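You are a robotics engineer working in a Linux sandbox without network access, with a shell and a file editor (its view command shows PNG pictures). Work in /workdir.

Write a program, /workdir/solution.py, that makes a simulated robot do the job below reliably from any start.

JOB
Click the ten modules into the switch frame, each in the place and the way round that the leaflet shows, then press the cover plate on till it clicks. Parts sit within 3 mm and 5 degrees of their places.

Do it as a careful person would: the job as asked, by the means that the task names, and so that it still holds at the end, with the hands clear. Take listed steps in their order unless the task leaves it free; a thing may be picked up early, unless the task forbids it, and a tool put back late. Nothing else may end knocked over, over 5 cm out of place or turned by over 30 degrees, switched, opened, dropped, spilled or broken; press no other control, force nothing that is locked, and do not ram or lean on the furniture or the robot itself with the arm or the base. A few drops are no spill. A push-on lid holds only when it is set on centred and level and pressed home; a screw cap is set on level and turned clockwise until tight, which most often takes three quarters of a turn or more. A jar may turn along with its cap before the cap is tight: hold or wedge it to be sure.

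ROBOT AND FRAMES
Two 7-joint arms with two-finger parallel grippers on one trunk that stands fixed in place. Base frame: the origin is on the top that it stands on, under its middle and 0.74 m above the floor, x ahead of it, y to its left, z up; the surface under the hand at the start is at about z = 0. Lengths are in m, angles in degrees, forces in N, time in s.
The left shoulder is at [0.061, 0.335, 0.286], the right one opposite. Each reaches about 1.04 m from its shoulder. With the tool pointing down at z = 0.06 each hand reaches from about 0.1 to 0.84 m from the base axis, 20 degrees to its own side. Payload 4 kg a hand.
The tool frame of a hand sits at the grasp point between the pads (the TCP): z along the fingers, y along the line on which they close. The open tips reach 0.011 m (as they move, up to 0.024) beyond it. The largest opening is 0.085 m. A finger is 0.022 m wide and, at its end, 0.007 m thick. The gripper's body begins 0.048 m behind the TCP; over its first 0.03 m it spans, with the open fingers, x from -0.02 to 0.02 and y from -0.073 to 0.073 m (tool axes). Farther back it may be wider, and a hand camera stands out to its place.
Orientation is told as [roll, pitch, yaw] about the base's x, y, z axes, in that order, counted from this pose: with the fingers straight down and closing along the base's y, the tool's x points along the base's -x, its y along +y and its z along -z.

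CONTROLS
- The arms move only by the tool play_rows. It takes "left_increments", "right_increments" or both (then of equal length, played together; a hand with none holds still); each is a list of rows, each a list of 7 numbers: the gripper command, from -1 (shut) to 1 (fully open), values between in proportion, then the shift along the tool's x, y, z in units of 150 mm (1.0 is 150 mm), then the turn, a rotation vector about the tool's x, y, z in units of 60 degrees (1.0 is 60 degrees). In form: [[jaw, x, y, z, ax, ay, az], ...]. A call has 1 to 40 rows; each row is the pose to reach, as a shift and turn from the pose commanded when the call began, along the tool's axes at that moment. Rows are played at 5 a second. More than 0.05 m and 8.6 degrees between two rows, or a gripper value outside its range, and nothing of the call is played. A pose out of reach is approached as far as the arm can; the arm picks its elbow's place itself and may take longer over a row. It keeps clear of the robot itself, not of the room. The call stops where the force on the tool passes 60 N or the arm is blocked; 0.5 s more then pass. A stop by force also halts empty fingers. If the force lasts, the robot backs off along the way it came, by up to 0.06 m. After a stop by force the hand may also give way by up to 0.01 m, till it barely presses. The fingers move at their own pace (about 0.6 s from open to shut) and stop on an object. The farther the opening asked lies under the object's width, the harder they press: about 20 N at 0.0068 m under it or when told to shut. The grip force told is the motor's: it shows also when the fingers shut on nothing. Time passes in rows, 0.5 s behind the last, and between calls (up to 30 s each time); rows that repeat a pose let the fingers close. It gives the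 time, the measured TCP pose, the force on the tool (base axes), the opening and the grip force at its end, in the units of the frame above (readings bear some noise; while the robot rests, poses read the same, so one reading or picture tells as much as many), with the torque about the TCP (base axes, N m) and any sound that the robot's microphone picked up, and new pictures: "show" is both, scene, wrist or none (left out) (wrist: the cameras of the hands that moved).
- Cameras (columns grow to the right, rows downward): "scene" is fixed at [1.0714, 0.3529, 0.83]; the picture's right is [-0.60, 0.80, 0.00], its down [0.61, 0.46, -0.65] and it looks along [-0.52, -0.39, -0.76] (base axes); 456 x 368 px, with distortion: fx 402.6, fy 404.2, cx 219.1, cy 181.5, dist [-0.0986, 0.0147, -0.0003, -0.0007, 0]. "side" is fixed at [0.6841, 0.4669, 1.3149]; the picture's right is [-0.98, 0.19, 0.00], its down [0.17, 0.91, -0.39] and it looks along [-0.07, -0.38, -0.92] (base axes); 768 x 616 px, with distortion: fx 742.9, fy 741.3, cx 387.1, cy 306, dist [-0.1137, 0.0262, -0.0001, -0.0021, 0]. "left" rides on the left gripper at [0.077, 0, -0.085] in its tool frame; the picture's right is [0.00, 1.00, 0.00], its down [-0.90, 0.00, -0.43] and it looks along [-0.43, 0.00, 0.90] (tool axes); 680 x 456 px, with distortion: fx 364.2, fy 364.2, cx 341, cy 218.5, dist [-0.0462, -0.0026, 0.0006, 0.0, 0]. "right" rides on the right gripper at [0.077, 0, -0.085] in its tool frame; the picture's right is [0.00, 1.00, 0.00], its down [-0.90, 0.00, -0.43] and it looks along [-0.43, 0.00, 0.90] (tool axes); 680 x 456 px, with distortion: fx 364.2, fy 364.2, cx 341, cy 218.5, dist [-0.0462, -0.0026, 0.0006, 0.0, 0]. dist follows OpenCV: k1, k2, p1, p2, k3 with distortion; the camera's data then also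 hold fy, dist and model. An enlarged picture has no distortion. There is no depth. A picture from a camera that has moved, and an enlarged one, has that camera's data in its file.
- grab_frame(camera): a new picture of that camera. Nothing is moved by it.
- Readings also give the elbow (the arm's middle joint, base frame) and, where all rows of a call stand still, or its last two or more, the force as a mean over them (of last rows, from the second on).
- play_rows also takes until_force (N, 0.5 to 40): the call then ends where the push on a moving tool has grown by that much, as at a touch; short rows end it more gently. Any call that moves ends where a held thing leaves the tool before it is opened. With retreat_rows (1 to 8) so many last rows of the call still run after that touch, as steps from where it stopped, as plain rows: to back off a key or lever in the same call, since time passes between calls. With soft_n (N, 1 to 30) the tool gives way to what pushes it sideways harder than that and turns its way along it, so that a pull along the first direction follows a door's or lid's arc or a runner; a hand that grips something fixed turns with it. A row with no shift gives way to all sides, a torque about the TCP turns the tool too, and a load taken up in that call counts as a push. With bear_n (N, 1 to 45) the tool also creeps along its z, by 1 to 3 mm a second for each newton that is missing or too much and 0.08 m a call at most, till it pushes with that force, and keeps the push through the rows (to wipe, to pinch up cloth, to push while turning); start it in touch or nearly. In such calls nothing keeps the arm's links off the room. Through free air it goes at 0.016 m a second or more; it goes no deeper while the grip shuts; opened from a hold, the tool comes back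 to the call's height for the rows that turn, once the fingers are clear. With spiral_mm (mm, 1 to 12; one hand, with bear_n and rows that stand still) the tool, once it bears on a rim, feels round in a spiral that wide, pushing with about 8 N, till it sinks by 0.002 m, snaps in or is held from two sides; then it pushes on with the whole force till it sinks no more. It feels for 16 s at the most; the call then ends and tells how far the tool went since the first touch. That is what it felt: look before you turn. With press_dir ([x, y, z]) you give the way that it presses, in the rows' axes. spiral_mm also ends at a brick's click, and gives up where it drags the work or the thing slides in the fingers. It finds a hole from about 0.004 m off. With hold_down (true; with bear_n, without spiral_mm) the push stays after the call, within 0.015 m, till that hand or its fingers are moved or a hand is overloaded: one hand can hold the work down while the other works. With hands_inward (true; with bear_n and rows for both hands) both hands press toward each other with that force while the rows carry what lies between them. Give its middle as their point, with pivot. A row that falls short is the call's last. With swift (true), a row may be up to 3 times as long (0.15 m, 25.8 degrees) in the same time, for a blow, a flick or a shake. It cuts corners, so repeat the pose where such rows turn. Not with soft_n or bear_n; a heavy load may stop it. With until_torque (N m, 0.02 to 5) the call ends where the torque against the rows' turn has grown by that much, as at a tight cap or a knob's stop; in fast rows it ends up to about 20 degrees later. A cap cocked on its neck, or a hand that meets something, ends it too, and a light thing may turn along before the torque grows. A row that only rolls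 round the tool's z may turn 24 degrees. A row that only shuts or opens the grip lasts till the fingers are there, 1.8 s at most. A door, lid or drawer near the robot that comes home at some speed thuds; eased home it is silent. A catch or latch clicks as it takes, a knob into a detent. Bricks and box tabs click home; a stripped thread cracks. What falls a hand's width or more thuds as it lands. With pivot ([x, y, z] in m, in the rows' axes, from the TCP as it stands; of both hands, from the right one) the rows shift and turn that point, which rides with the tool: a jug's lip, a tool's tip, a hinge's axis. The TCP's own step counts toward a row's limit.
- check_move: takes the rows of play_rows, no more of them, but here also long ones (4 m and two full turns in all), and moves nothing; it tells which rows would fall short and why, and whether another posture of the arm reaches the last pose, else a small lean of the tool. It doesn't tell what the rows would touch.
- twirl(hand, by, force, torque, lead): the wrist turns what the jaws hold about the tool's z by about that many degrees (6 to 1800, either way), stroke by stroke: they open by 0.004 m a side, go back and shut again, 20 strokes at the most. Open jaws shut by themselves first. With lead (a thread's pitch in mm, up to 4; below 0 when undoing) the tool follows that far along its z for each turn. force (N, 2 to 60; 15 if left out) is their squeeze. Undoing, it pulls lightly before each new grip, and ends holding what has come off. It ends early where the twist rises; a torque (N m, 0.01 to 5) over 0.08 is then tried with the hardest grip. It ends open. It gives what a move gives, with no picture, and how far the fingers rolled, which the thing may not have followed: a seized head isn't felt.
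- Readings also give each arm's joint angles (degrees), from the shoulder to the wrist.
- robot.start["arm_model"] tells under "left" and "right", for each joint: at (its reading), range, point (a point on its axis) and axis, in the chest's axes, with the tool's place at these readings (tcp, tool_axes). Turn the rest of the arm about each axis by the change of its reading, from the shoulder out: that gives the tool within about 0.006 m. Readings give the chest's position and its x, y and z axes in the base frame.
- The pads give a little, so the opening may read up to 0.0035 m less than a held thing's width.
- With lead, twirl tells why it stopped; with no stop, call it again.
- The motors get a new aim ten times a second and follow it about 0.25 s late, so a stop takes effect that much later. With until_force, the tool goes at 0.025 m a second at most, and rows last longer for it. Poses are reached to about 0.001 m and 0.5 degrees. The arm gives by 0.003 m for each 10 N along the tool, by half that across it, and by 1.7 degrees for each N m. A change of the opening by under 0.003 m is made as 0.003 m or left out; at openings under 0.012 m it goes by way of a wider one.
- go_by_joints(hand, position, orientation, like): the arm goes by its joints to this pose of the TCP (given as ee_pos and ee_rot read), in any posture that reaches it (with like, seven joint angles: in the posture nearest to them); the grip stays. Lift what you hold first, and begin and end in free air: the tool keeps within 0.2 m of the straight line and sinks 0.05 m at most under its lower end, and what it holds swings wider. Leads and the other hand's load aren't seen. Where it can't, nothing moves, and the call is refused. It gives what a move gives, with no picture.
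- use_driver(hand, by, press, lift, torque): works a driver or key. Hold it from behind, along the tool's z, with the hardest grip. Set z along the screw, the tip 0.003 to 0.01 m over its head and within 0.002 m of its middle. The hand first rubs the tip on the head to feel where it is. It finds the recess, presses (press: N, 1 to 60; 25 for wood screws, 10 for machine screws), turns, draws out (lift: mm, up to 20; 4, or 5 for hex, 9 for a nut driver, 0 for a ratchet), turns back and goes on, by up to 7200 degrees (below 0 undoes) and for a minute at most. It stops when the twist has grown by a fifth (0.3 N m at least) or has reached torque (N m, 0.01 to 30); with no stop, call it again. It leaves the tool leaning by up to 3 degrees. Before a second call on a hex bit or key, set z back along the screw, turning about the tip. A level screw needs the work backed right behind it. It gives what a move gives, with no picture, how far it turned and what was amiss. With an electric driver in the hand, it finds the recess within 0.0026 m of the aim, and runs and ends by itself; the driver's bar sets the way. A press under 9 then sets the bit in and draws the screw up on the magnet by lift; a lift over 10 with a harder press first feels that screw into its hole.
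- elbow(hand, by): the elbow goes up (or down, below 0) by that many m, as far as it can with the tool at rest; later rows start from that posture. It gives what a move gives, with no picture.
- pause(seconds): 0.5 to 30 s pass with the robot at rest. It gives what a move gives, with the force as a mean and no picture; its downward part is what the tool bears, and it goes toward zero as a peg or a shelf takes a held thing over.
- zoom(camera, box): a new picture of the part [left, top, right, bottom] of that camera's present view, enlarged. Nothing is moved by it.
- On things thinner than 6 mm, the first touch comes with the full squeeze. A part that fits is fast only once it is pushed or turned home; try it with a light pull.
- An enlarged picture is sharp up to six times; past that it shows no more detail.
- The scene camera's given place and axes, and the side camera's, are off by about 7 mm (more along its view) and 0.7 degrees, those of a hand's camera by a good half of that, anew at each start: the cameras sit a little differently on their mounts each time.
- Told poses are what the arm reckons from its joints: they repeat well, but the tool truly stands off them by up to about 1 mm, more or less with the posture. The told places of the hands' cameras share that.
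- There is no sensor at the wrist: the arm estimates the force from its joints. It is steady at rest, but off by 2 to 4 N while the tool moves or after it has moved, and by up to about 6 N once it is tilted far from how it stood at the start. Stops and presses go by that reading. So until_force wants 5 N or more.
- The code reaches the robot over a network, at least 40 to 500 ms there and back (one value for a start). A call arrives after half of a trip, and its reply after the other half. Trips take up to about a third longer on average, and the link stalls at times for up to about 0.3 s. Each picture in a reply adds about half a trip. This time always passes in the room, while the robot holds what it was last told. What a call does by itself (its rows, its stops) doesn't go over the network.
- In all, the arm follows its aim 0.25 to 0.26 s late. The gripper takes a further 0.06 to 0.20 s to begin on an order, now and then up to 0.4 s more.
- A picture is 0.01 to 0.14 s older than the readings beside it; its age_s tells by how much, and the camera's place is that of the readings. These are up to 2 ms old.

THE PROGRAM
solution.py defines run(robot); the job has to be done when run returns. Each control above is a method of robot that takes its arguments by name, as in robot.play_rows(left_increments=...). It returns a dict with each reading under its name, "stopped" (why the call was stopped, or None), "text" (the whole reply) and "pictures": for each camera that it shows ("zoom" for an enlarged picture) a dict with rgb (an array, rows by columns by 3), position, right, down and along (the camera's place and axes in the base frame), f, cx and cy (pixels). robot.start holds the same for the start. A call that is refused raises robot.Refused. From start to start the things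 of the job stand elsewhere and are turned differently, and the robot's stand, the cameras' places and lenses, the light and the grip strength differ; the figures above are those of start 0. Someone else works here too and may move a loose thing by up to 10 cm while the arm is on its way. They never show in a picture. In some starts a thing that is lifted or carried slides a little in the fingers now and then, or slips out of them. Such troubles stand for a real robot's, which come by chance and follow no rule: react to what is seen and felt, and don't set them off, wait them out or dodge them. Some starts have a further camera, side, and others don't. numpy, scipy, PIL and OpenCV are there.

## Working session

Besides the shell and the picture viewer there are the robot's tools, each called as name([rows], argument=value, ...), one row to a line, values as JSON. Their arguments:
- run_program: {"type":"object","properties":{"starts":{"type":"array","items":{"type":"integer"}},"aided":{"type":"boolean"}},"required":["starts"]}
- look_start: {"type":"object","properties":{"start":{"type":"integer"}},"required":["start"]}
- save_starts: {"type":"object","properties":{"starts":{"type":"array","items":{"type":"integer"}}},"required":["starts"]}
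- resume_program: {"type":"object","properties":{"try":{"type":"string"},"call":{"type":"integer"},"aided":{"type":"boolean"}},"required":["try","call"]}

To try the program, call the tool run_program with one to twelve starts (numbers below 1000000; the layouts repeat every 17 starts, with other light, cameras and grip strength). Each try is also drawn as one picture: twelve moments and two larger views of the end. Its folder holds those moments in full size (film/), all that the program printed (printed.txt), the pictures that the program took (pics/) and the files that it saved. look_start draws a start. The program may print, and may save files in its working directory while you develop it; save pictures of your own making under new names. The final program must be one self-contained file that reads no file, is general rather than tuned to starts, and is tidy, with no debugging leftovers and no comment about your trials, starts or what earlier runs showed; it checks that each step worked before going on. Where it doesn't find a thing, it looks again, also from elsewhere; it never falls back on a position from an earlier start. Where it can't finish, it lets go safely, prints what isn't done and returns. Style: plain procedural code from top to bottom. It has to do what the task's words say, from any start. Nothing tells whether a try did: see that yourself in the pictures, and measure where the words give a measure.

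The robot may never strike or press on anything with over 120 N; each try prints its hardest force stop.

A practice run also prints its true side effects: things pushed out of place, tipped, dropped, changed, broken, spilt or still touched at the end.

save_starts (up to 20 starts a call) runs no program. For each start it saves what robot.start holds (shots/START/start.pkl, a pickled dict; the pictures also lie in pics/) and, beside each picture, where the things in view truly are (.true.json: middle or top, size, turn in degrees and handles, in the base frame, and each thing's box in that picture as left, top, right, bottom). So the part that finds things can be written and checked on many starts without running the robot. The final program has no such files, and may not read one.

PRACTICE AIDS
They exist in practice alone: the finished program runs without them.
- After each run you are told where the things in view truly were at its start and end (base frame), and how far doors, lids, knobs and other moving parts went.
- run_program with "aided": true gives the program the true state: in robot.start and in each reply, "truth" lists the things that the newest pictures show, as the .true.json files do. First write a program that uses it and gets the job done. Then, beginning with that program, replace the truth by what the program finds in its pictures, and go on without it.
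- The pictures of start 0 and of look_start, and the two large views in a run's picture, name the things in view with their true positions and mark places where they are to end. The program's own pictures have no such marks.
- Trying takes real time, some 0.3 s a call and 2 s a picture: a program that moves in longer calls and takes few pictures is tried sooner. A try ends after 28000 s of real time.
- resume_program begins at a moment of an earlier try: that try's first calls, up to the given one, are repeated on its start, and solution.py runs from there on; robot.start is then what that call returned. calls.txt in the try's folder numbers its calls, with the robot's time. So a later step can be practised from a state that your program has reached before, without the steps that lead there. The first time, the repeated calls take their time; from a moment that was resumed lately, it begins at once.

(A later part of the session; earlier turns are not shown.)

```bash
cd /workdir && cat src/30_arm* src/40_move*
```

```text
# ---------------------------------------------------------------- the arms and what they must not touch

def read_arm(model, chest):
    """Shoulder, link lengths and joint senses, found by turning all joints of the model back to zero."""
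    points, axes = np.array(model["point"] + [model["tcp"]]), np.array(model["axis"])
    tool_axes = np.array(model["tool_axes"]).T
    for i, angle in enumerate(model["at"]):
        back = turn(axes[i], -angle)
        points[i + 1:] = (points[i + 1:] - points[i]) @ back.T + points[i]
        axes[i + 1:] = axes[i + 1:] @ back.T
        tool_axes = back @ tool_axes
    points += chest
    limits = np.array(model["range"])
    limits[2], limits[5, 0] = (-110, 110), 3  # the shoulder is never turned over, and the wrist is bent one way only
    return SimpleNamespace(shoulder=np.append(points[0, :2], points[1, 2]), lengths=np.diff(points[1::2, 2]),
                           senses=axes.round().sum(1), tool_axes=tool_axes.round(), limits=limits)


def forward(hand, postures):
    """Elbows, wrists and tool poses for rows of joint angles."""
    arm = world.arms[hand]
    angles = np.atleast_2d(postures) * arm.senses
    upper = Rotation.from_euler("ZYZ", angles[:, :3], degrees=True).as_matrix()
    lower = upper @ Rotation.from_rotvec(angles[:, 3:4] * Y, degrees=True).as_matrix()
    last = lower @ Rotation.from_euler("ZYZ", angles[:, 4:], degrees=True).as_matrix()
    elbows = arm.shoulder + arm.lengths[0] * upper[:, :, 2]
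    wrists = elbows + arm.lengths[1] * lower[:, :, 2]
    tools = np.tile(np.eye(4), (len(angles), 1, 1))
    tools[:, :3, :3], tools[:, :3, 3] = last @ arm.tool_axes, wrists + arm.lengths[2] * last[:, :, 2]
    return elbows, wrists, tools


def ball_joint_angles(axes):
    """Both sets of z-y-z angles that give these axes."""
    angles = np.degrees([np.arctan2(axes[:, 1, 2], axes[:, 0, 2]), np.arccos(np.clip(axes[:, 2, 2], -1, 1)),
                         np.arctan2(axes[:, 2, 1], -axes[:, 2, 0])]).T
    return angles, angles * [1, -1, 1] + [180, 0, 180]


def backward(hand, T):
    """Rows of joint angles that put the tool at T, with the elbow at various places."""
    arm = world.arms[hand]
    upper_arm, forearm, hand_length = arm.lengths
    span = T[:3, 3] - hand_length * T[:3, 2] - arm.shoulder
    length = np.linalg.norm(span)
    if not 0.25 < length < upper_arm + forearm - 0.008:
        return np.zeros((0, 7))
    along = span / length
    across = np.cross(along, Z) / np.linalg.norm(along[:2])
    foot = (upper_arm ** 2 + length ** 2 - forearm ** 2) / (2 * length)
    swivel = np.radians(np.arange(-65, 66, 10))[:, None]
    elbows = foot * along + np.sqrt(upper_arm ** 2 - foot ** 2) * (
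        np.cos(swivel) * np.cross(across, along) + np.sin(swivel) * across)
    upper, lower = elbows / upper_arm, (span - elbows) / forearm
    hinge = np.cross(upper, lower)
    hinge /= np.linalg.norm(hinge, axis=1, keepdims=True)
    bend = np.degrees(np.arccos(np.sum(upper * lower, 1, keepdims=True)))
    shoulders = ball_joint_angles(np.stack([np.cross(hinge, upper), hinge, upper], 2))
    wrists = ball_joint_angles(np.stack([np.cross(hinge, lower), hinge, lower], 1) @ T[:3, :3] @ arm.tool_axes.T)
    postures = (np.vstack([np.hstack([a, bend, b]) for a in shoulders for b in wrists]) * arm.senses + 180) % 360 - 180
    return postures[within_limits(hand, postures)]


def within_limits(hand, postures):
    low, high = world.arms[hand].limits.T
    return np.all((postures > low + 7) & (postures < high - 7), -1)


def tip_depth(gap):
    """How far the fingertips reach beyond the TCP at this opening."""
    return (np.sqrt(57 ** 2 - (gap / MM / 2 - 6.1) ** 2) - 32.8) * MM


def hand_balls(gap):
    """The hand as balls in the tool frame: rows of x, y, z and radius."""
    half, tip = gap / MM / 2, tip_depth(gap) / MM
    finger = [(x, half + 3.5, tip - z, 3.5) for x in (-7.5, 0, 7.5) for z in (3.5, 10, 17, 24, 31)]
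    finger += [(x, half + y, tip, 0) for x in (-11, 11) for y in (0, 7)] + [(x, half + 13, tip - 6, 0) for x in (-8, 8)]
    finger += [(x, half + 8, tip - z, 5.5) for x in (-3.5, 3.5) for z in (11, 20, 29, 38)]
    finger += [(0, half + 16, tip - 55, 19), (0, 34 + 0.6 * half, tip / 2 - 65, 18), (0, 52 + half / 5, -75, 18)]
    finger += [(0, 18, -72, 27), (55, 25, -157, 28)]
    body = [(-43, 0, -104, 24), (81, 0, -101, 23)] + [(0, 0, -z, 42) for z in range(120, 310, 30)]
    return np.vstack([finger, np.multiply(finger, [1, -1, 1, 1]), body]) * MM


def placed(T, balls):
    """Balls given in the frame of T, for one pose or a stack of them."""
    middles = balls[:, :3] @ np.swapaxes(T[..., :3, :3], -1, -2) + T[..., None, :3, 3]
    return np.concatenate([middles, np.broadcast_to(balls[:, 3:], middles[..., :1].shape)], -1)


def link_balls(hand, postures, outset=0.6):
    """The upper arm, from this share of its length on, and the forearm as balls; one set for each posture."""
    elbows, wrists, _ = forward(hand, postures)
    shoulder = world.arms[hand].shoulder
    middles = np.concatenate([np.linspace(shoulder + outset * (elbows - shoulder), elbows, 7, axis=1),
                              np.linspace(elbows, wrists, 7, axis=1)], 1)
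    return np.concatenate([middles, np.full(middles[..., :1].shape, 0.058)], -1)


def block(T, low, high):
    """An obstacle: the box between two corners in the frame of T, as its pose and half sizes."""
    return T @ pose(np.add(low, high) / 2), np.subtract(high, low) / 2


def grown(blocks, margin):
    return [(T, half + margin) for T, half in blocks]


def beam(a, b, radius):
    """An obstacle round the line from a to b."""
    return block(pose(a, axes_along(b - a)), (-radius,) * 3, (radius, radius, np.linalg.norm(b - a) + radius))


def part_blocks(part):
    """The part as obstacles: its body, and what stands out of its face."""
    blocks = [block(part.pose, part.shape.corners.min(0), part.shape.corners.max(0))]
    knob = KNOBS.get(part.kind or ("fan regulator" if part.double else "light switch"))
    if knob:
        blocks.append(block(part.pose, np.multiply(knob, (-MM, -MM, 0)), np.multiply(knob, MM)))
    return blocks


def solid_blocks(part):
    """The part as blocks that follow its shape."""
    return [block(part.pose, solid.min(0), solid.max(0)) for solid in part.shape.solids]


def all_part_blocks(spare=None):
    return [each for part in parts() if part is not spare for each in part_blocks(part)]


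def stand():
    """The robot's post, mast, head and arm columns, each as its two ends and its radius."""
    lines = [((0, 0, 0), (0, 0, 0.06), 0.05), ((0, 0, 0.1), (-0.17, 0, 0.85), 0.035),
             ((-0.17, -0.04, 0.9), (-0.17, 0.04, 0.9), 0.07)]
    lines += [(arm.shoulder * [1, 1, 0], arm.shoulder, 0.052) for arm in world.arms.values()]
    return [(np.array(a), np.array(b), radius) for a, b, radius in lines]


def frame_block():
    return block(world.frame, (-0.083, -0.068, -FRAME_HEIGHT), (0.083, 0.068, 0))


def board_block():
    return block(world.frame, (-0.122, -0.087, -FRAME_HEIGHT), (0.122, 0.087, BOARD_HEIGHT - FRAME_HEIGHT))


def leaflet_blocks():
    half, slant = LEAFLET_WIDTH / 2 + 0.005, LEAFLET_HEIGHT / np.cos(np.radians(LEAFLET_LEAN))
    return [block(world.leaflet @ pose(axes=turn(X, -LEAFLET_LEAN)), (-half, 0, 0), (half, 0.01, slant)),
            block(world.leaflet, (-half, 0.12, 0), (half, LEAFLET_DEPTH, LEAFLET_HEIGHT)),
            block(world.leaflet, (-half, 0.06, 0), (half, 0.12, LEAFLET_HEIGHT / 2))]


def furniture():
    """The leaflet, the frame with its board, and the cover's battens, as far as they have been found."""
    return leaflet_blocks() + ([] if world.frame is None else [frame_block(), board_block()]) + world.battens


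def big_things():
    """What can hide a module on the bench."""
    return leaflet_blocks() + [frame_block()] + (part_blocks(world.cover) if world.cover else [])


def room_blocks():
    return [block(pose(), (-2, -2, -1), (2, 2, 0)), block(world.wall, (-2, 0, 0), (2, 1, 2))] + [beam(*line) for line in stand()]


def obstacles(hand, spare=None, as_now=False):
    """All that this hand and its arm must keep clear of, the other arm parked or as it is now.

    Spare is a part to leave out.
    """
    other = other_hand(hand)
    elbow, wrist, T = (each[0] for each in forward(other, joints(other) if as_now else world.parking[other]))
    blocks = [beam(world.arms[other].shoulder, elbow, 0.06), beam(elbow, wrist, 0.06),
              block(T, (-0.1, -0.1, -0.31), (0.1, 0.1, 0.03))]
    return stacked(blocks + room_blocks() + furniture() + all_part_blocks(spare) + world.clutter)


def stacked(blocks):
    poses, halves = (np.array(each) for each in zip(*blocks))
    return np.linalg.inv(poses), halves


def clearance(balls, blocks):
    """The least distance from each set of balls to the stacked blocks."""
    backs, halves = blocks
    local = (balls[..., :3] @ backs[:, :3, :3].reshape(-1, 3).T).reshape(*balls.shape[:-1], -1, 3) + backs[:, :3, 3]
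    beyond = np.abs(local) - halves
    distance = np.linalg.norm(np.maximum(beyond, 0), axis=-1) + np.minimum(beyond.max(-1), 0)
    return (distance.min(-1) - balls[..., 3]).min(-1)


def screened(points, eye, blocks):
    """Which points the stacked blocks hide from the eye."""
    backs, halves = blocks
    origins = backs[:, :3, :3] @ eye + backs[:, :3, 3]
    rays = np.einsum("bij,nj->nbi", backs[:, :3, :3], points - eye) + 1e-12
    near, far = (-np.sign(rays) * halves - origins) / rays, (np.sign(rays) * halves - origins) / rays
    return np.any(near.max(-1) < np.minimum(far.min(-1), 0.995), 1)


def screens_for(part=None):
    """The frame and all other parts, as stacked blocks that can hide this part."""
    return stacked(grown([frame_block()] + [each for other in parts() if other is not part for each in solid_blocks(other)], -MM / 2))


def best_posture(hand, T, blocks, near):
    """The easiest posture for this tool pose that keeps the arm clear, and its cost; near is the posture before."""
    postures = backward(hand, T)
    if not len(postures):
        return None, np.inf
    room = clearance(link_balls(hand, postures), blocks)
    low, high = world.arms[hand].limits.T
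    spare = np.minimum(postures - low, high - postures)
    elbows = forward(hand, postures)[0]
    cost = (np.abs(postures - near).max(1) / 100 + np.abs(postures - near).sum(1) / 400
            + 12 * (elbows[:, 2].max() - elbows[:, 2]) + 30 * np.maximum(0.1 - room, 0)
            + np.maximum(28 - spare, 0).sum(1) / 10 + np.maximum(45 - postures[:, 3], 0) / 15
            + np.maximum(np.abs(postures[:, 4]) - 90, 0) / 50 + np.where(room < 0.025, np.inf, 0))
    return postures[cost.argmin()], cost.min()


def direct_legs(hand, start, end):
    """The straight line in joint angles, cut into legs on which the tool goes straight enough for go_by_joints."""
    track = forward(hand, np.linspace(start, end, 15))[2][:, :3, 3]
    if (np.linalg.norm(track - np.linspace(track[0], track[-1], 15), axis=1).max() < 0.15
            and track[:, 2].min() > min(track[0, 2], track[-1, 2]) - 0.03):
        return [end]
    return direct_legs(hand, start, (start + end) / 2) + direct_legs(hand, (start + end) / 2, end)


def room_on(hand, postures, balls, blocks):
    """The places of the tool in these postures, and the clearances of the hand and of the arm."""
    tools = forward(hand, postures)[2]
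    return tools[:, :3, 3], np.c_[clearance(placed(tools, balls), blocks), clearance(link_balls(hand, postures), blocks)]


def way_is_free(hand, way, balls, blocks, ends, growth, margins=(0.028, 0.04)):
    """Whether straight lines through these postures keep the hand and the arm clear by the margins.

    Ends holds the places and clearances at the outset and the goal; from there the clearance must grow at this rate.
    """
    for stride, (start, end) in product((6, 1), list(zip(way, way[1:]))):
        count = int(np.max(np.abs(end - start) / (1.5, 1.5, 1.5, 1.5, 3, 3, 5))) + 6
        places, room = room_on(hand, np.linspace(start, end, count)[stride // 2::stride], balls, blocks)
        needed = ends[1] - 0.004 + growth * np.linalg.norm(places[:, None] - ends[0], axis=2)[..., None]
        if np.any(room < np.minimum(needed.min(1), margins)):
            return False
    return True


def plan_way(hand, goal, balls, blocks, detour):
    """Postures that lead from the present one to the goal: straight, over a rise or, with detour, round about."""
    start = joints(hand)
    ends = room_on(hand, np.array([start, goal]), balls, blocks)
    ways = [[start, goal]]
    for lift in np.outer([3, 6, 10, 15, 22, 30], np.eye(7)[1]):
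        ways += [[start, *(start + np.outer(stops, goal - start) - lift), goal] for stops in ([0.5], [0.8], [0.2], [0, 1])]
    for growth, way in product((0.2, 0.05), [] if detour else ways):
        if within_limits(hand, np.array(way))[1:-1].all() and way_is_free(hand, way, balls, blocks, ends, growth):
            return way
    trees = [[start]], [[goal]]
    for margins, spread in product(((0.028, 0.04), (0.018, 0.02)), np.repeat([8, 15, 25, 40], 2)):
        vias = start + world.random.uniform(0, 1, (60, 1)) * (goal - start) + world.random.normal(0, spread, (60, 7))
        vias = vias[within_limits(hand, vias)]
        tools = forward(hand, vias)[2]
        vias = vias[(clearance(placed(tools, balls), blocks) > 0.05) & (tools[:, 2, 2] < -0.4)]
        for via in sorted(vias, key=lambda q: np.abs(q - start).max() + np.abs(q - goal).max()):
            links = [next((way for way in tree[:1] + sorted(tree[1:], key=lambda way: np.abs(way[-1] - via).sum())[:2]
                           if way_is_free(hand, [way[-1], via], balls, blocks, ends, 0.03, margins)), None) for tree in trees]
            if all(links):
                return links[0] + [via] + links[1][::-1]
            for tree, way in zip(trees, links):
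                if way:
                    tree.append(way + [via])
    raise Setback("no free way for the arm")


# ---------------------------------------------------------------- moving

def command(name, **arguments):
    """Calls the robot and keeps its readings."""
    try:
        reply = getattr(world.robot, name)(**arguments)
    except world.robot.Refused as refusal:
        raise Setback(f"{name} was refused: {refusal}") from None
    world.now.update(reply)
    world.clicks += any(word in str(reply.get("heard")) for word in ("snap", "click"))
    return reply


def other_hand(hand):
    return HANDS[hand == HANDS[0]]


def tool(hand):
    axes = Rotation.from_euler("xyz", world.now[hand + "_ee_rot"], degrees=True).as_matrix()
    return pose(world.now[hand + "_ee_pos"], axes @ DOWN)


def joints(hand):
    return np.array(world.now[hand + "_joint angles"], float)


def opening(hand):
    return world.now[hand + "_finger_gap"]


def slide(hand, T=None, gap=None, step=0.02, rest=2, **options):
    """Moves the tool straight to T, with the fingers told to take this gap, and lets it come to rest."""
    if gap is not None:
        world.gaps[hand] = gap
    change = np.eye(4) if T is None else np.linalg.inv(tool(hand)) @ T
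    shift, twist = change[:3, 3], Rotation.from_matrix(change[:3, :3]).as_rotvec(degrees=True)
    count = int(min(max(np.linalg.norm(shift) / step, np.linalg.norm(twist) / 4), 39 - rest)) + 1
    jaw = 2 * world.gaps[hand] / FULL_OPENING - 1
    rows = [np.r_[jaw, part * shift / 0.15, part * twist / 60].tolist()
            for part in np.minimum(np.arange(1, count + rest + 1) / count, 1)]
    return command("play_rows", **{hand + "_increments": rows}, **options)


def slide_exactly(hand, T, **options):
    for _ in range(3):
        distance, angle = apart(tool(hand), T)
        if distance < 0.5 * MM and angle < 0.4:
            return
        if slide(hand, T, **options)["stopped"]:
            raise Setback("the hand met something")


def lower(hand, T, force=10):
    """Moves slowly to T, or until the hand is pushed back. Returns how far above T it has stopped."""
    slide(hand, T, step=0.005, until_force=force)
    return tool(hand)[2, 3] - T[2, 3]


def rise(hand, height):
    """Lifts the tool straight up. After a hard push one move falls short."""
    T = shifted(tool(hand), height * Z)
    slide(hand, T, step=0.012, rest=1)
    if apart(tool(hand), T)[0] > 0.005:
        slide(hand, T, step=0.012, rest=1)


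def travel(hand, T, posture, load=np.zeros((0, 4)), spare=None):
    """Goes through free air to the tool pose T; load is what the hand holds, as balls in the tool frame."""
    balls = np.vstack([hand_balls(opening(hand)), load])
    for attempt in range(4):
        way = plan_way(hand, posture, balls, obstacles(hand, spare, as_now=True), detour=attempt > 0)
        legs = [leg for start, end in zip(way, way[1:]) for leg in direct_legs(hand, start, end)]
        try:
            for like, goal in zip(legs, list(forward(hand, legs)[2][:-1]) + [T]):
                angles = Rotation.from_matrix(goal[:3, :3] @ DOWN).as_euler("xyz", degrees=True)
                reply = command("go_by_joints", hand=hand, position=goal[:3, 3].tolist(),
                                orientation=angles.tolist(), like=like.tolist())
                if reply["stopped"]:
                    break
        except Setback:
            continue
        if apart(tool(hand), T)[0] > 0.01:
            raise Setback("the arm was stopped on its way")
        return
    raise Setback("the arm found no way")


def parking_posture(hand):
    """A posture with the hand drawn up before its own shoulder, out of the other one's way."""
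    shoulder = world.arms[hand].shoulder
    blocks = stacked(room_blocks() + furniture())
    choices = []
    for outward, yaw in grid([0.1, 0.05, 0, -0.05, -0.1], [0, 90]):
        T = pose(shoulder + [0.21, outward * np.sign(shoulder[1]), 0.09], turn(Z, yaw) @ DOWN)
        if clearance(np.array([[*T[:3, 3] + 0.1 * Z, 0.11]]), blocks) > 0.03:
            posture, cost = best_posture(hand, T, blocks, np.array([0, -15, 0, 110, 0, 85, 90]))
            choices.append((cost - 6 * outward, posture))
    return cheapest(choices, "no place to park the arm")[1]


def park(hand):
    posture = np.append(world.parking[hand][:6], joints(hand)[6].clip(-160, 160))
    travel(hand, forward(hand, posture)[2][0], posture)
    world.parked.add(hand)


def working_hand():
    return min(HANDS, key=lambda hand: hand in world.parked)


def take_turn(hand):
    """Makes this hand the working one."""
    if other_hand(hand) not in world.parked:
        park(other_hand(hand))
    world.parked.discard(hand)


def cheapest(choices, complaint):
    """The choice with the lowest cost, which is its first entry."""
    best = min(choices, key=first, default=(np.inf,))
    if best[0] == np.inf:
        raise Setback(complaint)
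    return best
```

```bash
cd /workdir && cat src/50_see* src/60_find*
```

```text
# ---------------------------------------------------------------- pictures

def make_view(camera, picture):
    """A picture freed of distortion, with its camera's told pose and the pixels that the arms leave open."""
    rgb, f, centre = picture["rgb"], picture["f"], np.array([picture["cx"], picture["cy"]])
    if "dist" in picture:
        lens, plain = (np.array([[f, 0, centre[0]], [0, fy, centre[1]], [0, 0, 1]]) for fy in (picture["fy"], f))
        maps = cv2.initUndistortRectifyMap(lens, np.array(picture["dist"]), None, plain, rgb.shape[1::-1], cv2.CV_32FC1)
        rgb = cv2.remap(rgb, *maps, cv2.INTER_LINEAR, borderMode=cv2.BORDER_REPLICATE)
    axes = Rotation.from_matrix(np.c_[picture["right"], picture["down"], picture["along"]]).as_matrix()
    smooth = cv2.GaussianBlur(rgb.astype(np.float32), (0, 0), 0.8)
    view = SimpleNamespace(camera=camera, told=pose(picture["position"], axes), f=f, centre=centre, rgb=smooth,
                           log=np.log(smooth + 15), open=np.ones(rgb.shape[:2], np.uint8))
    balls = [placed(tool(hand), hand_balls(opening(hand))) for hand in HANDS]
    balls += [link_balls(hand, joints(hand), 0.1)[0] for hand in HANDS]
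    balls = np.vstack(balls + [np.linspace([*a, radius], [*b, radius], 20) for a, b, radius in stand()])
    depths = (balls[:, :3] - view.told[:3, 3]) @ axes[:, 2]
    for middle, radius, depth in zip(project(view, balls[:, :3]), balls[:, 3], depths):
        if depth > radius + 0.02:
            cv2.circle(view.open, middle.round().astype(int).tolist(), int(1.15 * f * radius / depth) + 2, 0, -1)
    return view


def eye(view):
    """The camera's pose, with what has been learnt of how it really sits."""
    return view.told @ world.mount_errors.get(view.camera, np.eye(4))


def project(view, points, camera_pose=None):
    local = apply(np.linalg.inv(eye(view) if camera_pose is None else camera_pose), points)
    return local[..., :2] / np.maximum(local[..., 2:], 0.01) * view.f + view.centre


def sample(image, pixels):
    """The image at these places (a table of columns and rows), and zero outside it."""
    return cv2.remap(np.asarray(image, np.float32), np.asarray(pixels, np.float32), None, cv2.INTER_LINEAR)


def silhouette(view, solids):
    """The pixels covered by convex solids, each given by its corners."""
    mask = np.zeros_like(view.open)
    for corners in solids:
        cv2.fillConvexPoly(mask, cv2.convexHull(np.clip(project(view, corners), -9999, 9999).round().astype(np.int32)), 1)
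    return mask


def block_corners(blocks):
    return [apply(T, grid(*[(-1, 1)] * 3) * half) for T, half in blocks]


def tint(rgb):
    """Colour without brightness: red against blue, and green against both."""
    log = np.log(rgb + 6)
    return np.stack([log[..., 0] - log[..., 2], 2 * log[..., 1] - log[..., 0] - log[..., 2]], -1)


def learn_wood(view):
    """Takes the warmest large part of a wide picture for the bench."""
    tints = tint(view.rgb[::3, ::3]).reshape(-1, 2)
    warm = tints[tints[:, 0] > np.percentile(tints[:, 0], 95) - 0.15]
    if len(warm) >= world.wood_counts.get(view.camera, 0) or np.median(warm[:, 0]) > world.wood[view.camera][0] + 0.15:
        world.wood[view.camera], world.wood_counts[view.camera] = np.median(warm, 0), len(warm)
        world.wood_colours[view.camera] = np.median(view.rgb[wood_pixels(view)], 0)


def off_wood(view):
    return tint(view.rgb) - world.wood[view.camera]


def wood_pixels(view):
    difference = off_wood(view)
    return (np.linalg.norm(difference, axis=-1) < 0.23) & (view.open > 0)


def wide_view(hand):
    view = make_view(hand, command("grab_frame", camera=hand)["pictures"][hand])
    learn_wood(view)
    return view


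def close_view(hand, point, radius):
    """An enlarged picture of what lies within this radius of the point."""
    camera = world.cameras[hand]
    local = apply(np.linalg.inv(tool(hand) @ camera.mount), point)
    middle, half = local[:2] / local[2] * camera.f + camera.centre, radius / local[2] * camera.f
    low, high = np.clip([middle - half, middle + half], 0, camera.size).astype(int)
    return make_view(hand, command("zoom", camera=hand, box=low.tolist() + high.tolist())["pictures"]["zoom"])


def camera_choices(hand, point, distance, leans, yaws, wish):
    """The poses from which this hand's camera can look at the point: cost, hand, tool pose and posture."""
    blocks, balls = obstacles(hand), hand_balls(opening(hand))
    back = np.linalg.inv(world.cameras[hand].mount)
    for lean, yaw in grid(leans, yaws):
        axes = turn(Z, yaw) @ turn(Y, -lean)
        along = -axes[:, 2]
        T = pose(point - distance * along, axes @ turn(Y, -7) @ np.c_[Y, X, -Z]) @ back
        if clearance(placed(T, balls), blocks) > 0.04:
            posture, cost = best_posture(hand, T, blocks, joints(hand))
            cost += (wish(along) if wish else lean / 15) + 1.5 * (hand in world.parked) + world.random.uniform(0, 0.5)
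            if cost < np.inf:
                yield cost, hand, T, posture


def bring_camera(point, distance, hands=HANDS, leans=(0, 13, 25, 38), yaws=range(0, 360, 20), wish=None):
    """Brings a hand's camera to look at the point, if need be from farther off and at more of a slant.

    Wish may give a further cost for each viewing direction.
    """
    for farther, more in ((0, 0), (0.07, 6), (0.14, 14)):
        choices = [choice for hand in hands
                   for choice in camera_choices(hand, point, distance + farther, np.add(leans, more), yaws, wish)]
        if choices:
            break
    _, hand, T, posture = cheapest(choices, "no camera can look there")
    take_turn(hand)
    travel(hand, T, posture)
    return hand


# ---------------------------------------------------------------- fitting shapes to edges

def edge_pixels(view, shape, T):
    """Where the shape's edge points lie in the picture, the normals there, and which can be seen."""
    points = apply(T, shape.points)
    pixels = project(view, points)
    along = project(view, points + MM * shape.tangents @ T[:3, :3].T) - pixels
    normals = along[:, ::-1] * [1, -1] / (np.linalg.norm(along, axis=1, keepdims=True) + 1e-9)
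    return pixels, normals, ~hidden(points, eye(view)[:3, 3], shape, T)


def pixels_per_metre(view, point):
    return view.f / ((point - eye(view)[:3, 3]) @ eye(view)[:3, 2])


def match_edges(view, shape, T, reach, screens=None):
    """For each edge point of the shape, the best edge in the picture within about this reach.

    Screens are stacked blocks that may stand in front of the shape.
    """
    pixels, normals, visible = edge_pixels(view, shape, T)
    visible &= sample(view.open, [pixels])[0] > 0.99
    if screens:
        visible &= ~screened(apply(T, shape.points), eye(view)[:3, 3], screens)
    scale = pixels_per_metre(view, T[:3, 3])
    width = max(reach * scale, 1.2)
    steps = np.arange(-int(2 * width) - 3, int(2 * width) + 4)
    lines = pixels[:, None] + steps[:, None] * normals[:, None]
    along = normals[:, None, ::-1] * [1, -1]
    profile = np.mean([cv2.remap(view.log, (lines + k * along).astype(np.float32), None, cv2.INTER_LINEAR,
                                 borderMode=cv2.BORDER_REPLICATE) for k in (-3, -1, 1, 3)], 0)
    slope = np.linalg.norm(profile[:, 2:] - profile[:, :-2], axis=2)
    before, here, after = slope[:, :-2], slope[:, 1:-1], slope[:, 2:]
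    offsets = steps[2:-2] + np.clip(0.5 * (before - after) / np.minimum(before - 2 * here + after, -1e-6), -1, 1)
    peaks = (here >= before) & (here > after) & (here > 0.035)
    merit = peaks * np.sqrt(np.minimum(here / 0.3, 1)) * np.exp(-0.5 * (offsets / width) ** 2)
    best = np.arange(len(pixels)), merit.argmax(1)
    return SimpleNamespace(pixels=pixels, normals=normals, visible=visible, weights=merit[best] * visible,
                           targets=np.sum(normals * pixels, 1) + offsets[best], scale=scale)


def misfit(view, shape, T, match, camera_pose=None):
    """Weighted distances in m between the shape's edge points and their matches."""
    pixels = project(view, apply(T, shape.points), camera_pose)
    return (np.sum(pixels * match.normals, 1) - match.targets) * match.weights / match.scale


def leeway(shifts, turns, axes=np.eye(3)):
    """How far a pose may be expected to be off: along (mm) and about (degrees) the given axes."""
    return np.kron(np.eye(2), axes) * np.r_[np.multiply(shifts, MM), np.radians(turns)]


def fit(views, shape, T, freedom, reaches=(3, 2, 1.2, 0.7, 0.4), screens=None):
    """Moves the shape from T, within its leeway, until its edges lie on those of the pictures.

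    Returns the pose and the matches in the last picture.
    """
    step = np.zeros(6)
    for reach in np.multiply(reaches, MM):
        poses = [nudged(T, freedom @ (step + 0.01 * d)) for d in np.eye(7, 6, -1)]
        matches = [(view, match_edges(view, shape, poses[0], reach, screens)) for view in views]
        now, *moved = (np.hstack([misfit(view, shape, each, match) for view, match in matches]) / (1.5 * reach) for each in poses)
        slopes = (np.array(moved) - now) / 0.01
        step -= np.linalg.solve(slopes @ slopes.T + np.eye(6), slopes @ now + step)
    T = nudged(T, freedom @ step)
    return T, match_edges(views[-1], shape, T, 0.5 * MM, screens)


def share(flags, among):
    return np.sum(flags & among) / max(among.sum(), 1)


def support(match):
    """The share of the visible edge points that have an edge under them."""
    return share(match.weights > 0.25, match.visible)


def shift_grid(radius, step, heights=(0,)):
    steps = np.arange(-int(radius / step), int(radius / step) + 1) * step
    return grid(steps, steps, heights)


def edge_windows(view, zoom, reach, worth):
    """For each of eight slants and each pixel of the picture at this zoom, the strength of such edges round about."""
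    small, worth = (cv2.resize(image, None, fx=zoom, fy=zoom, interpolation=cv2.INTER_AREA)
                    for image in (view.log, np.float32(view.open * worth)))
    dx, dy = cv2.Sobel(small, -1, 1, 0), cv2.Sobel(small, -1, 0, 1)
    layers = []
    for angle in np.arange(8) * np.pi / 8:
        across, along = (np.linalg.norm(dx * np.cos(a) + dy * np.sin(a), axis=2) for a in (angle, angle + np.pi / 2))
        layer = np.sqrt(np.clip(across - along - 0.08, 0, 1)) * worth
        layers.append(np.pad(cv2.GaussianBlur(cv2.dilate(layer, np.ones((2, 2))), (0, 0), 0.8), reach))
    return sliding_window_view(np.float32(layers), (2 * reach + 1,) * 2, axis=(1, 2))


def search(views, guesses, shifts, cell, worth=lambda view: 1):
    """Gives each guess (shape, pose) that one of the shifts with which its edges fit best. Returns them, the best first.

    Cell is the detail looked at. Worth may tell for each pixel of a view how much an edge there counts.
    """
    middle = np.mean([apply(T, shape.middle) for shape, T in guesses], 0)
    lookups = []
    for view in views:
        zoom = 1 / (cell * pixels_per_metre(view, middle))
        offsets = ((project(view, middle + shifts) - project(view, middle)) * zoom).round().astype(int)
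        reach = np.abs(offsets).max()
        lookups.append((view, zoom, (offsets + reach) @ [1, 2 * reach + 1], edge_windows(view, zoom, reach, worth(view))))
    results = []
    for shape, T in guesses:
        scores = 0
        for view, zoom, offsets, windows in lookups:
            pixels, normals, visible = edge_pixels(view, shape, T)
            columns, rows = np.clip(pixels[visible] * zoom, 0, np.subtract(windows.shape[2:0:-1], 1)).round().astype(int).T
            slants = np.round(np.arctan2(normals[visible, 1], normals[visible, 0]) * 8 / np.pi).astype(int) % 8
            scores += windows[slants, rows, columns].mean(0).take(offsets)
        results.append((-scores.max(), (shape, shifted(T, shifts[scores.argmax()]))))
    return [guess for _, guess in sorted(results, key=first)]


# ---------------------------------------------------------------- a map of the bench

CELL = 0.004
MAP_X, MAP_Y = np.arange(-0.1, 1.15, CELL), np.arange(-0.7, 0.85, CELL)
CELLS = grid(MAP_X, MAP_Y).reshape(len(MAP_X), len(MAP_Y), 2)


def cells_at(height):
    return np.dstack([CELLS, np.full(CELLS.shape[:2], height)])


def cells_near(point, radius):
    return np.linalg.norm(CELLS - point[:2], axis=2) < radius


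def opened(cells, width):
    """The map without what is narrower than this many cells."""
    return cv2.morphologyEx(np.uint8(cells), cv2.MORPH_OPEN, np.ones((width, width))) > 0


def bench_map(views, height, covers=(), grain=1):
    """The cells at this height through which a view saw wood, and those where views saw only something else."""
    wood, seen = np.zeros((2, *CELLS.shape[:2]), bool)
    for view in views:
        pixels = project(view, cells_at(height))
        open_pixels = view.open & ~silhouette(view, block_corners(covers))
        wood |= opened(sample(wood_pixels(view) & open_pixels, pixels) > 0.7, grain)
        seen |= sample(open_pixels, pixels) > 0.99
    return wood, seen & ~wood


def blue_map(views, height):
    """The share of the views that saw each cell blue."""
    blue, seen = np.zeros((2, *CELLS.shape[:2]))
    for view in views:
        pixels = project(view, cells_at(height))
        blue += sample(np.clip(-off_wood(view)[..., 0] / 0.3 - 1.7, 0, 1) * view.open, pixels)
        seen += sample(view.open, pixels)
    return blue / np.maximum(seen, 1)


def find_pattern(layers, size, yaws, height):
    """The score and pose at which a pattern fits the maps best.

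    Each layer is a map and the boxes (x, y, half x, half y in mm) over which its mean counts toward the score.
    """
    steps = np.arange(-int(size / CELL), int(size / CELL) + 1) * CELL / MM
    choices = []
    for yaw in yaws:
        local = grid(steps, steps) @ turn(Z, yaw)[:2, :2]
        score = 0
        for layer, boxes in layers:
            kernel = np.any([np.all(np.abs(local - box[:2]) < box[2:], 1) for box in boxes], 0).reshape(len(steps), -1)
            score += cv2.filter2D(np.float32(layer), -1, np.float32(kernel / kernel.sum()), borderType=cv2.BORDER_CONSTANT)
        choices.append((score.max(), flat_pose(*CELLS.reshape(-1, 2)[score.argmax()], height, yaw)))
    return max(choices, key=first)


def border(half_x, half_y, width):
    """Four boxes round a rectangle."""
    return [box for side in (-1, 1) for box in ((side * (half_x + width / 2), 0, width / 2, half_y),
                                                (0, side * (half_y + width / 2), half_x, width / 2))]


def find_leaflet(views):
    """The leaflet stands on the bench with bare wood before and beside it. The wall is behind it and the robot."""
    wood, solid = bench_map(views, 0, grain=6)
    foot = [(solid, [(0, 10, 210, 10)]), (wood, [(0, -10, 210, 10)])]
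    rest = [(solid, [(0, 60, 210, 40)]), (wood, [(0, -100, 160, 60)]),
            (wood / 2, [(-230, 50, 20, 50)]), (wood / 2, [(230, 50, 20, 50)])]
    coarse = find_pattern(foot + rest, 0.27, range(0, 360, 6), 0)[1]
    near = cells_near(coarse[:, 3], 0.3)
    layers = [(3 * near * layer, boxes) for layer, boxes in foot] + rest
    score, leaflet = find_pattern(layers, 0.27, heading(coarse[:, 0]) + np.arange(-14, 15), 0)
    if score < 6.8:
        raise Setback("the leaflet was not found")
    _, labels, stats, _ = cv2.connectedComponentsWithStats(np.uint8(opened(wood, 12)))
    bench = np.uint8(labels == 1 + stats[1:, cv2.CC_STAT_AREA].argmax())
    walls = []
    for yaw in range(-3, 4):
        T = leaflet @ pose(axes=turn(Z, yaw))
        edge, shoulder = (apply(np.linalg.inv(T), points)[:, 1].max()
                          for points in (cells_at(0)[bench > 0], [arm.shoulder for arm in world.arms.values()]))
        depth = max(np.clip(edge, LEAFLET_DEPTH, LEAFLET_DEPTH + 0.03), shoulder + 0.115)
        walls.append((2 * depth - shoulder, T @ pose(depth * Y)))
    world.leaflet, world.wall = leaflet, min(walls, key=first)[1]
    world.bench = cv2.fillConvexPoly(bench, cv2.convexHull(cv2.findNonZero(bench)), 1) > 0


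def correct_leaflet(views):
    """Puts the leaflet's foot on the line where the wood ends in these views."""
    wood, solid = bench_map(views, 0, grain=3)
    x, y, _ = np.moveaxis(apply(np.linalg.inv(world.leaflet), cells_at(0)), -1, 0)
    near = (np.abs(x) < 0.18) & (np.abs(y) < 0.04)
    if min(np.sum(wood & near), np.sum(solid & near)) > 300:
        lines = grid(np.arange(-0.03, 0.031, 0.002), np.arange(-0.08, 0.081, 0.01))
        votes = (y[near] > lines[:, :1] + lines[:, 1:] * x[near]) @ (1.0 * solid[near] - wood[near])
        offset, slope = lines[votes.argmax()]
        world.leaflet = world.leaflet @ flat_pose(0, offset, 0, np.degrees(slope))


def rough_frame(views):
    wood, solid = bench_map(views, FRAME_HEIGHT)
    layers = [(solid - blue_map(views, FRAME_HEIGHT), [(0, 0, 83, 68)]), (wood, border(83, 68, 24))]
    score, T = find_pattern(layers, 0.14, range(0, 180, 3), FRAME_HEIGHT)
    return T if score > 1.4 else None


def rough_cover(views):
    choices = []
    for height in np.add((BATTEN_HEIGHT, FRAME_HEIGHT + 0.012), COVER_THICKNESS):
        blue = blue_map(views, height)
        layers = [(blue, border(68, 59, 18) + [(0, 0, 68, 13)]),
                  (-blue, border(89, 74, 20) + [(0, y, 68, 23) for y in ROW_Y])]
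        choices.append(find_pattern(layers, 0.15, range(0, 180, 3), height))
    score, T = max(choices, key=first)
    return T if score > 0.35 else None
```

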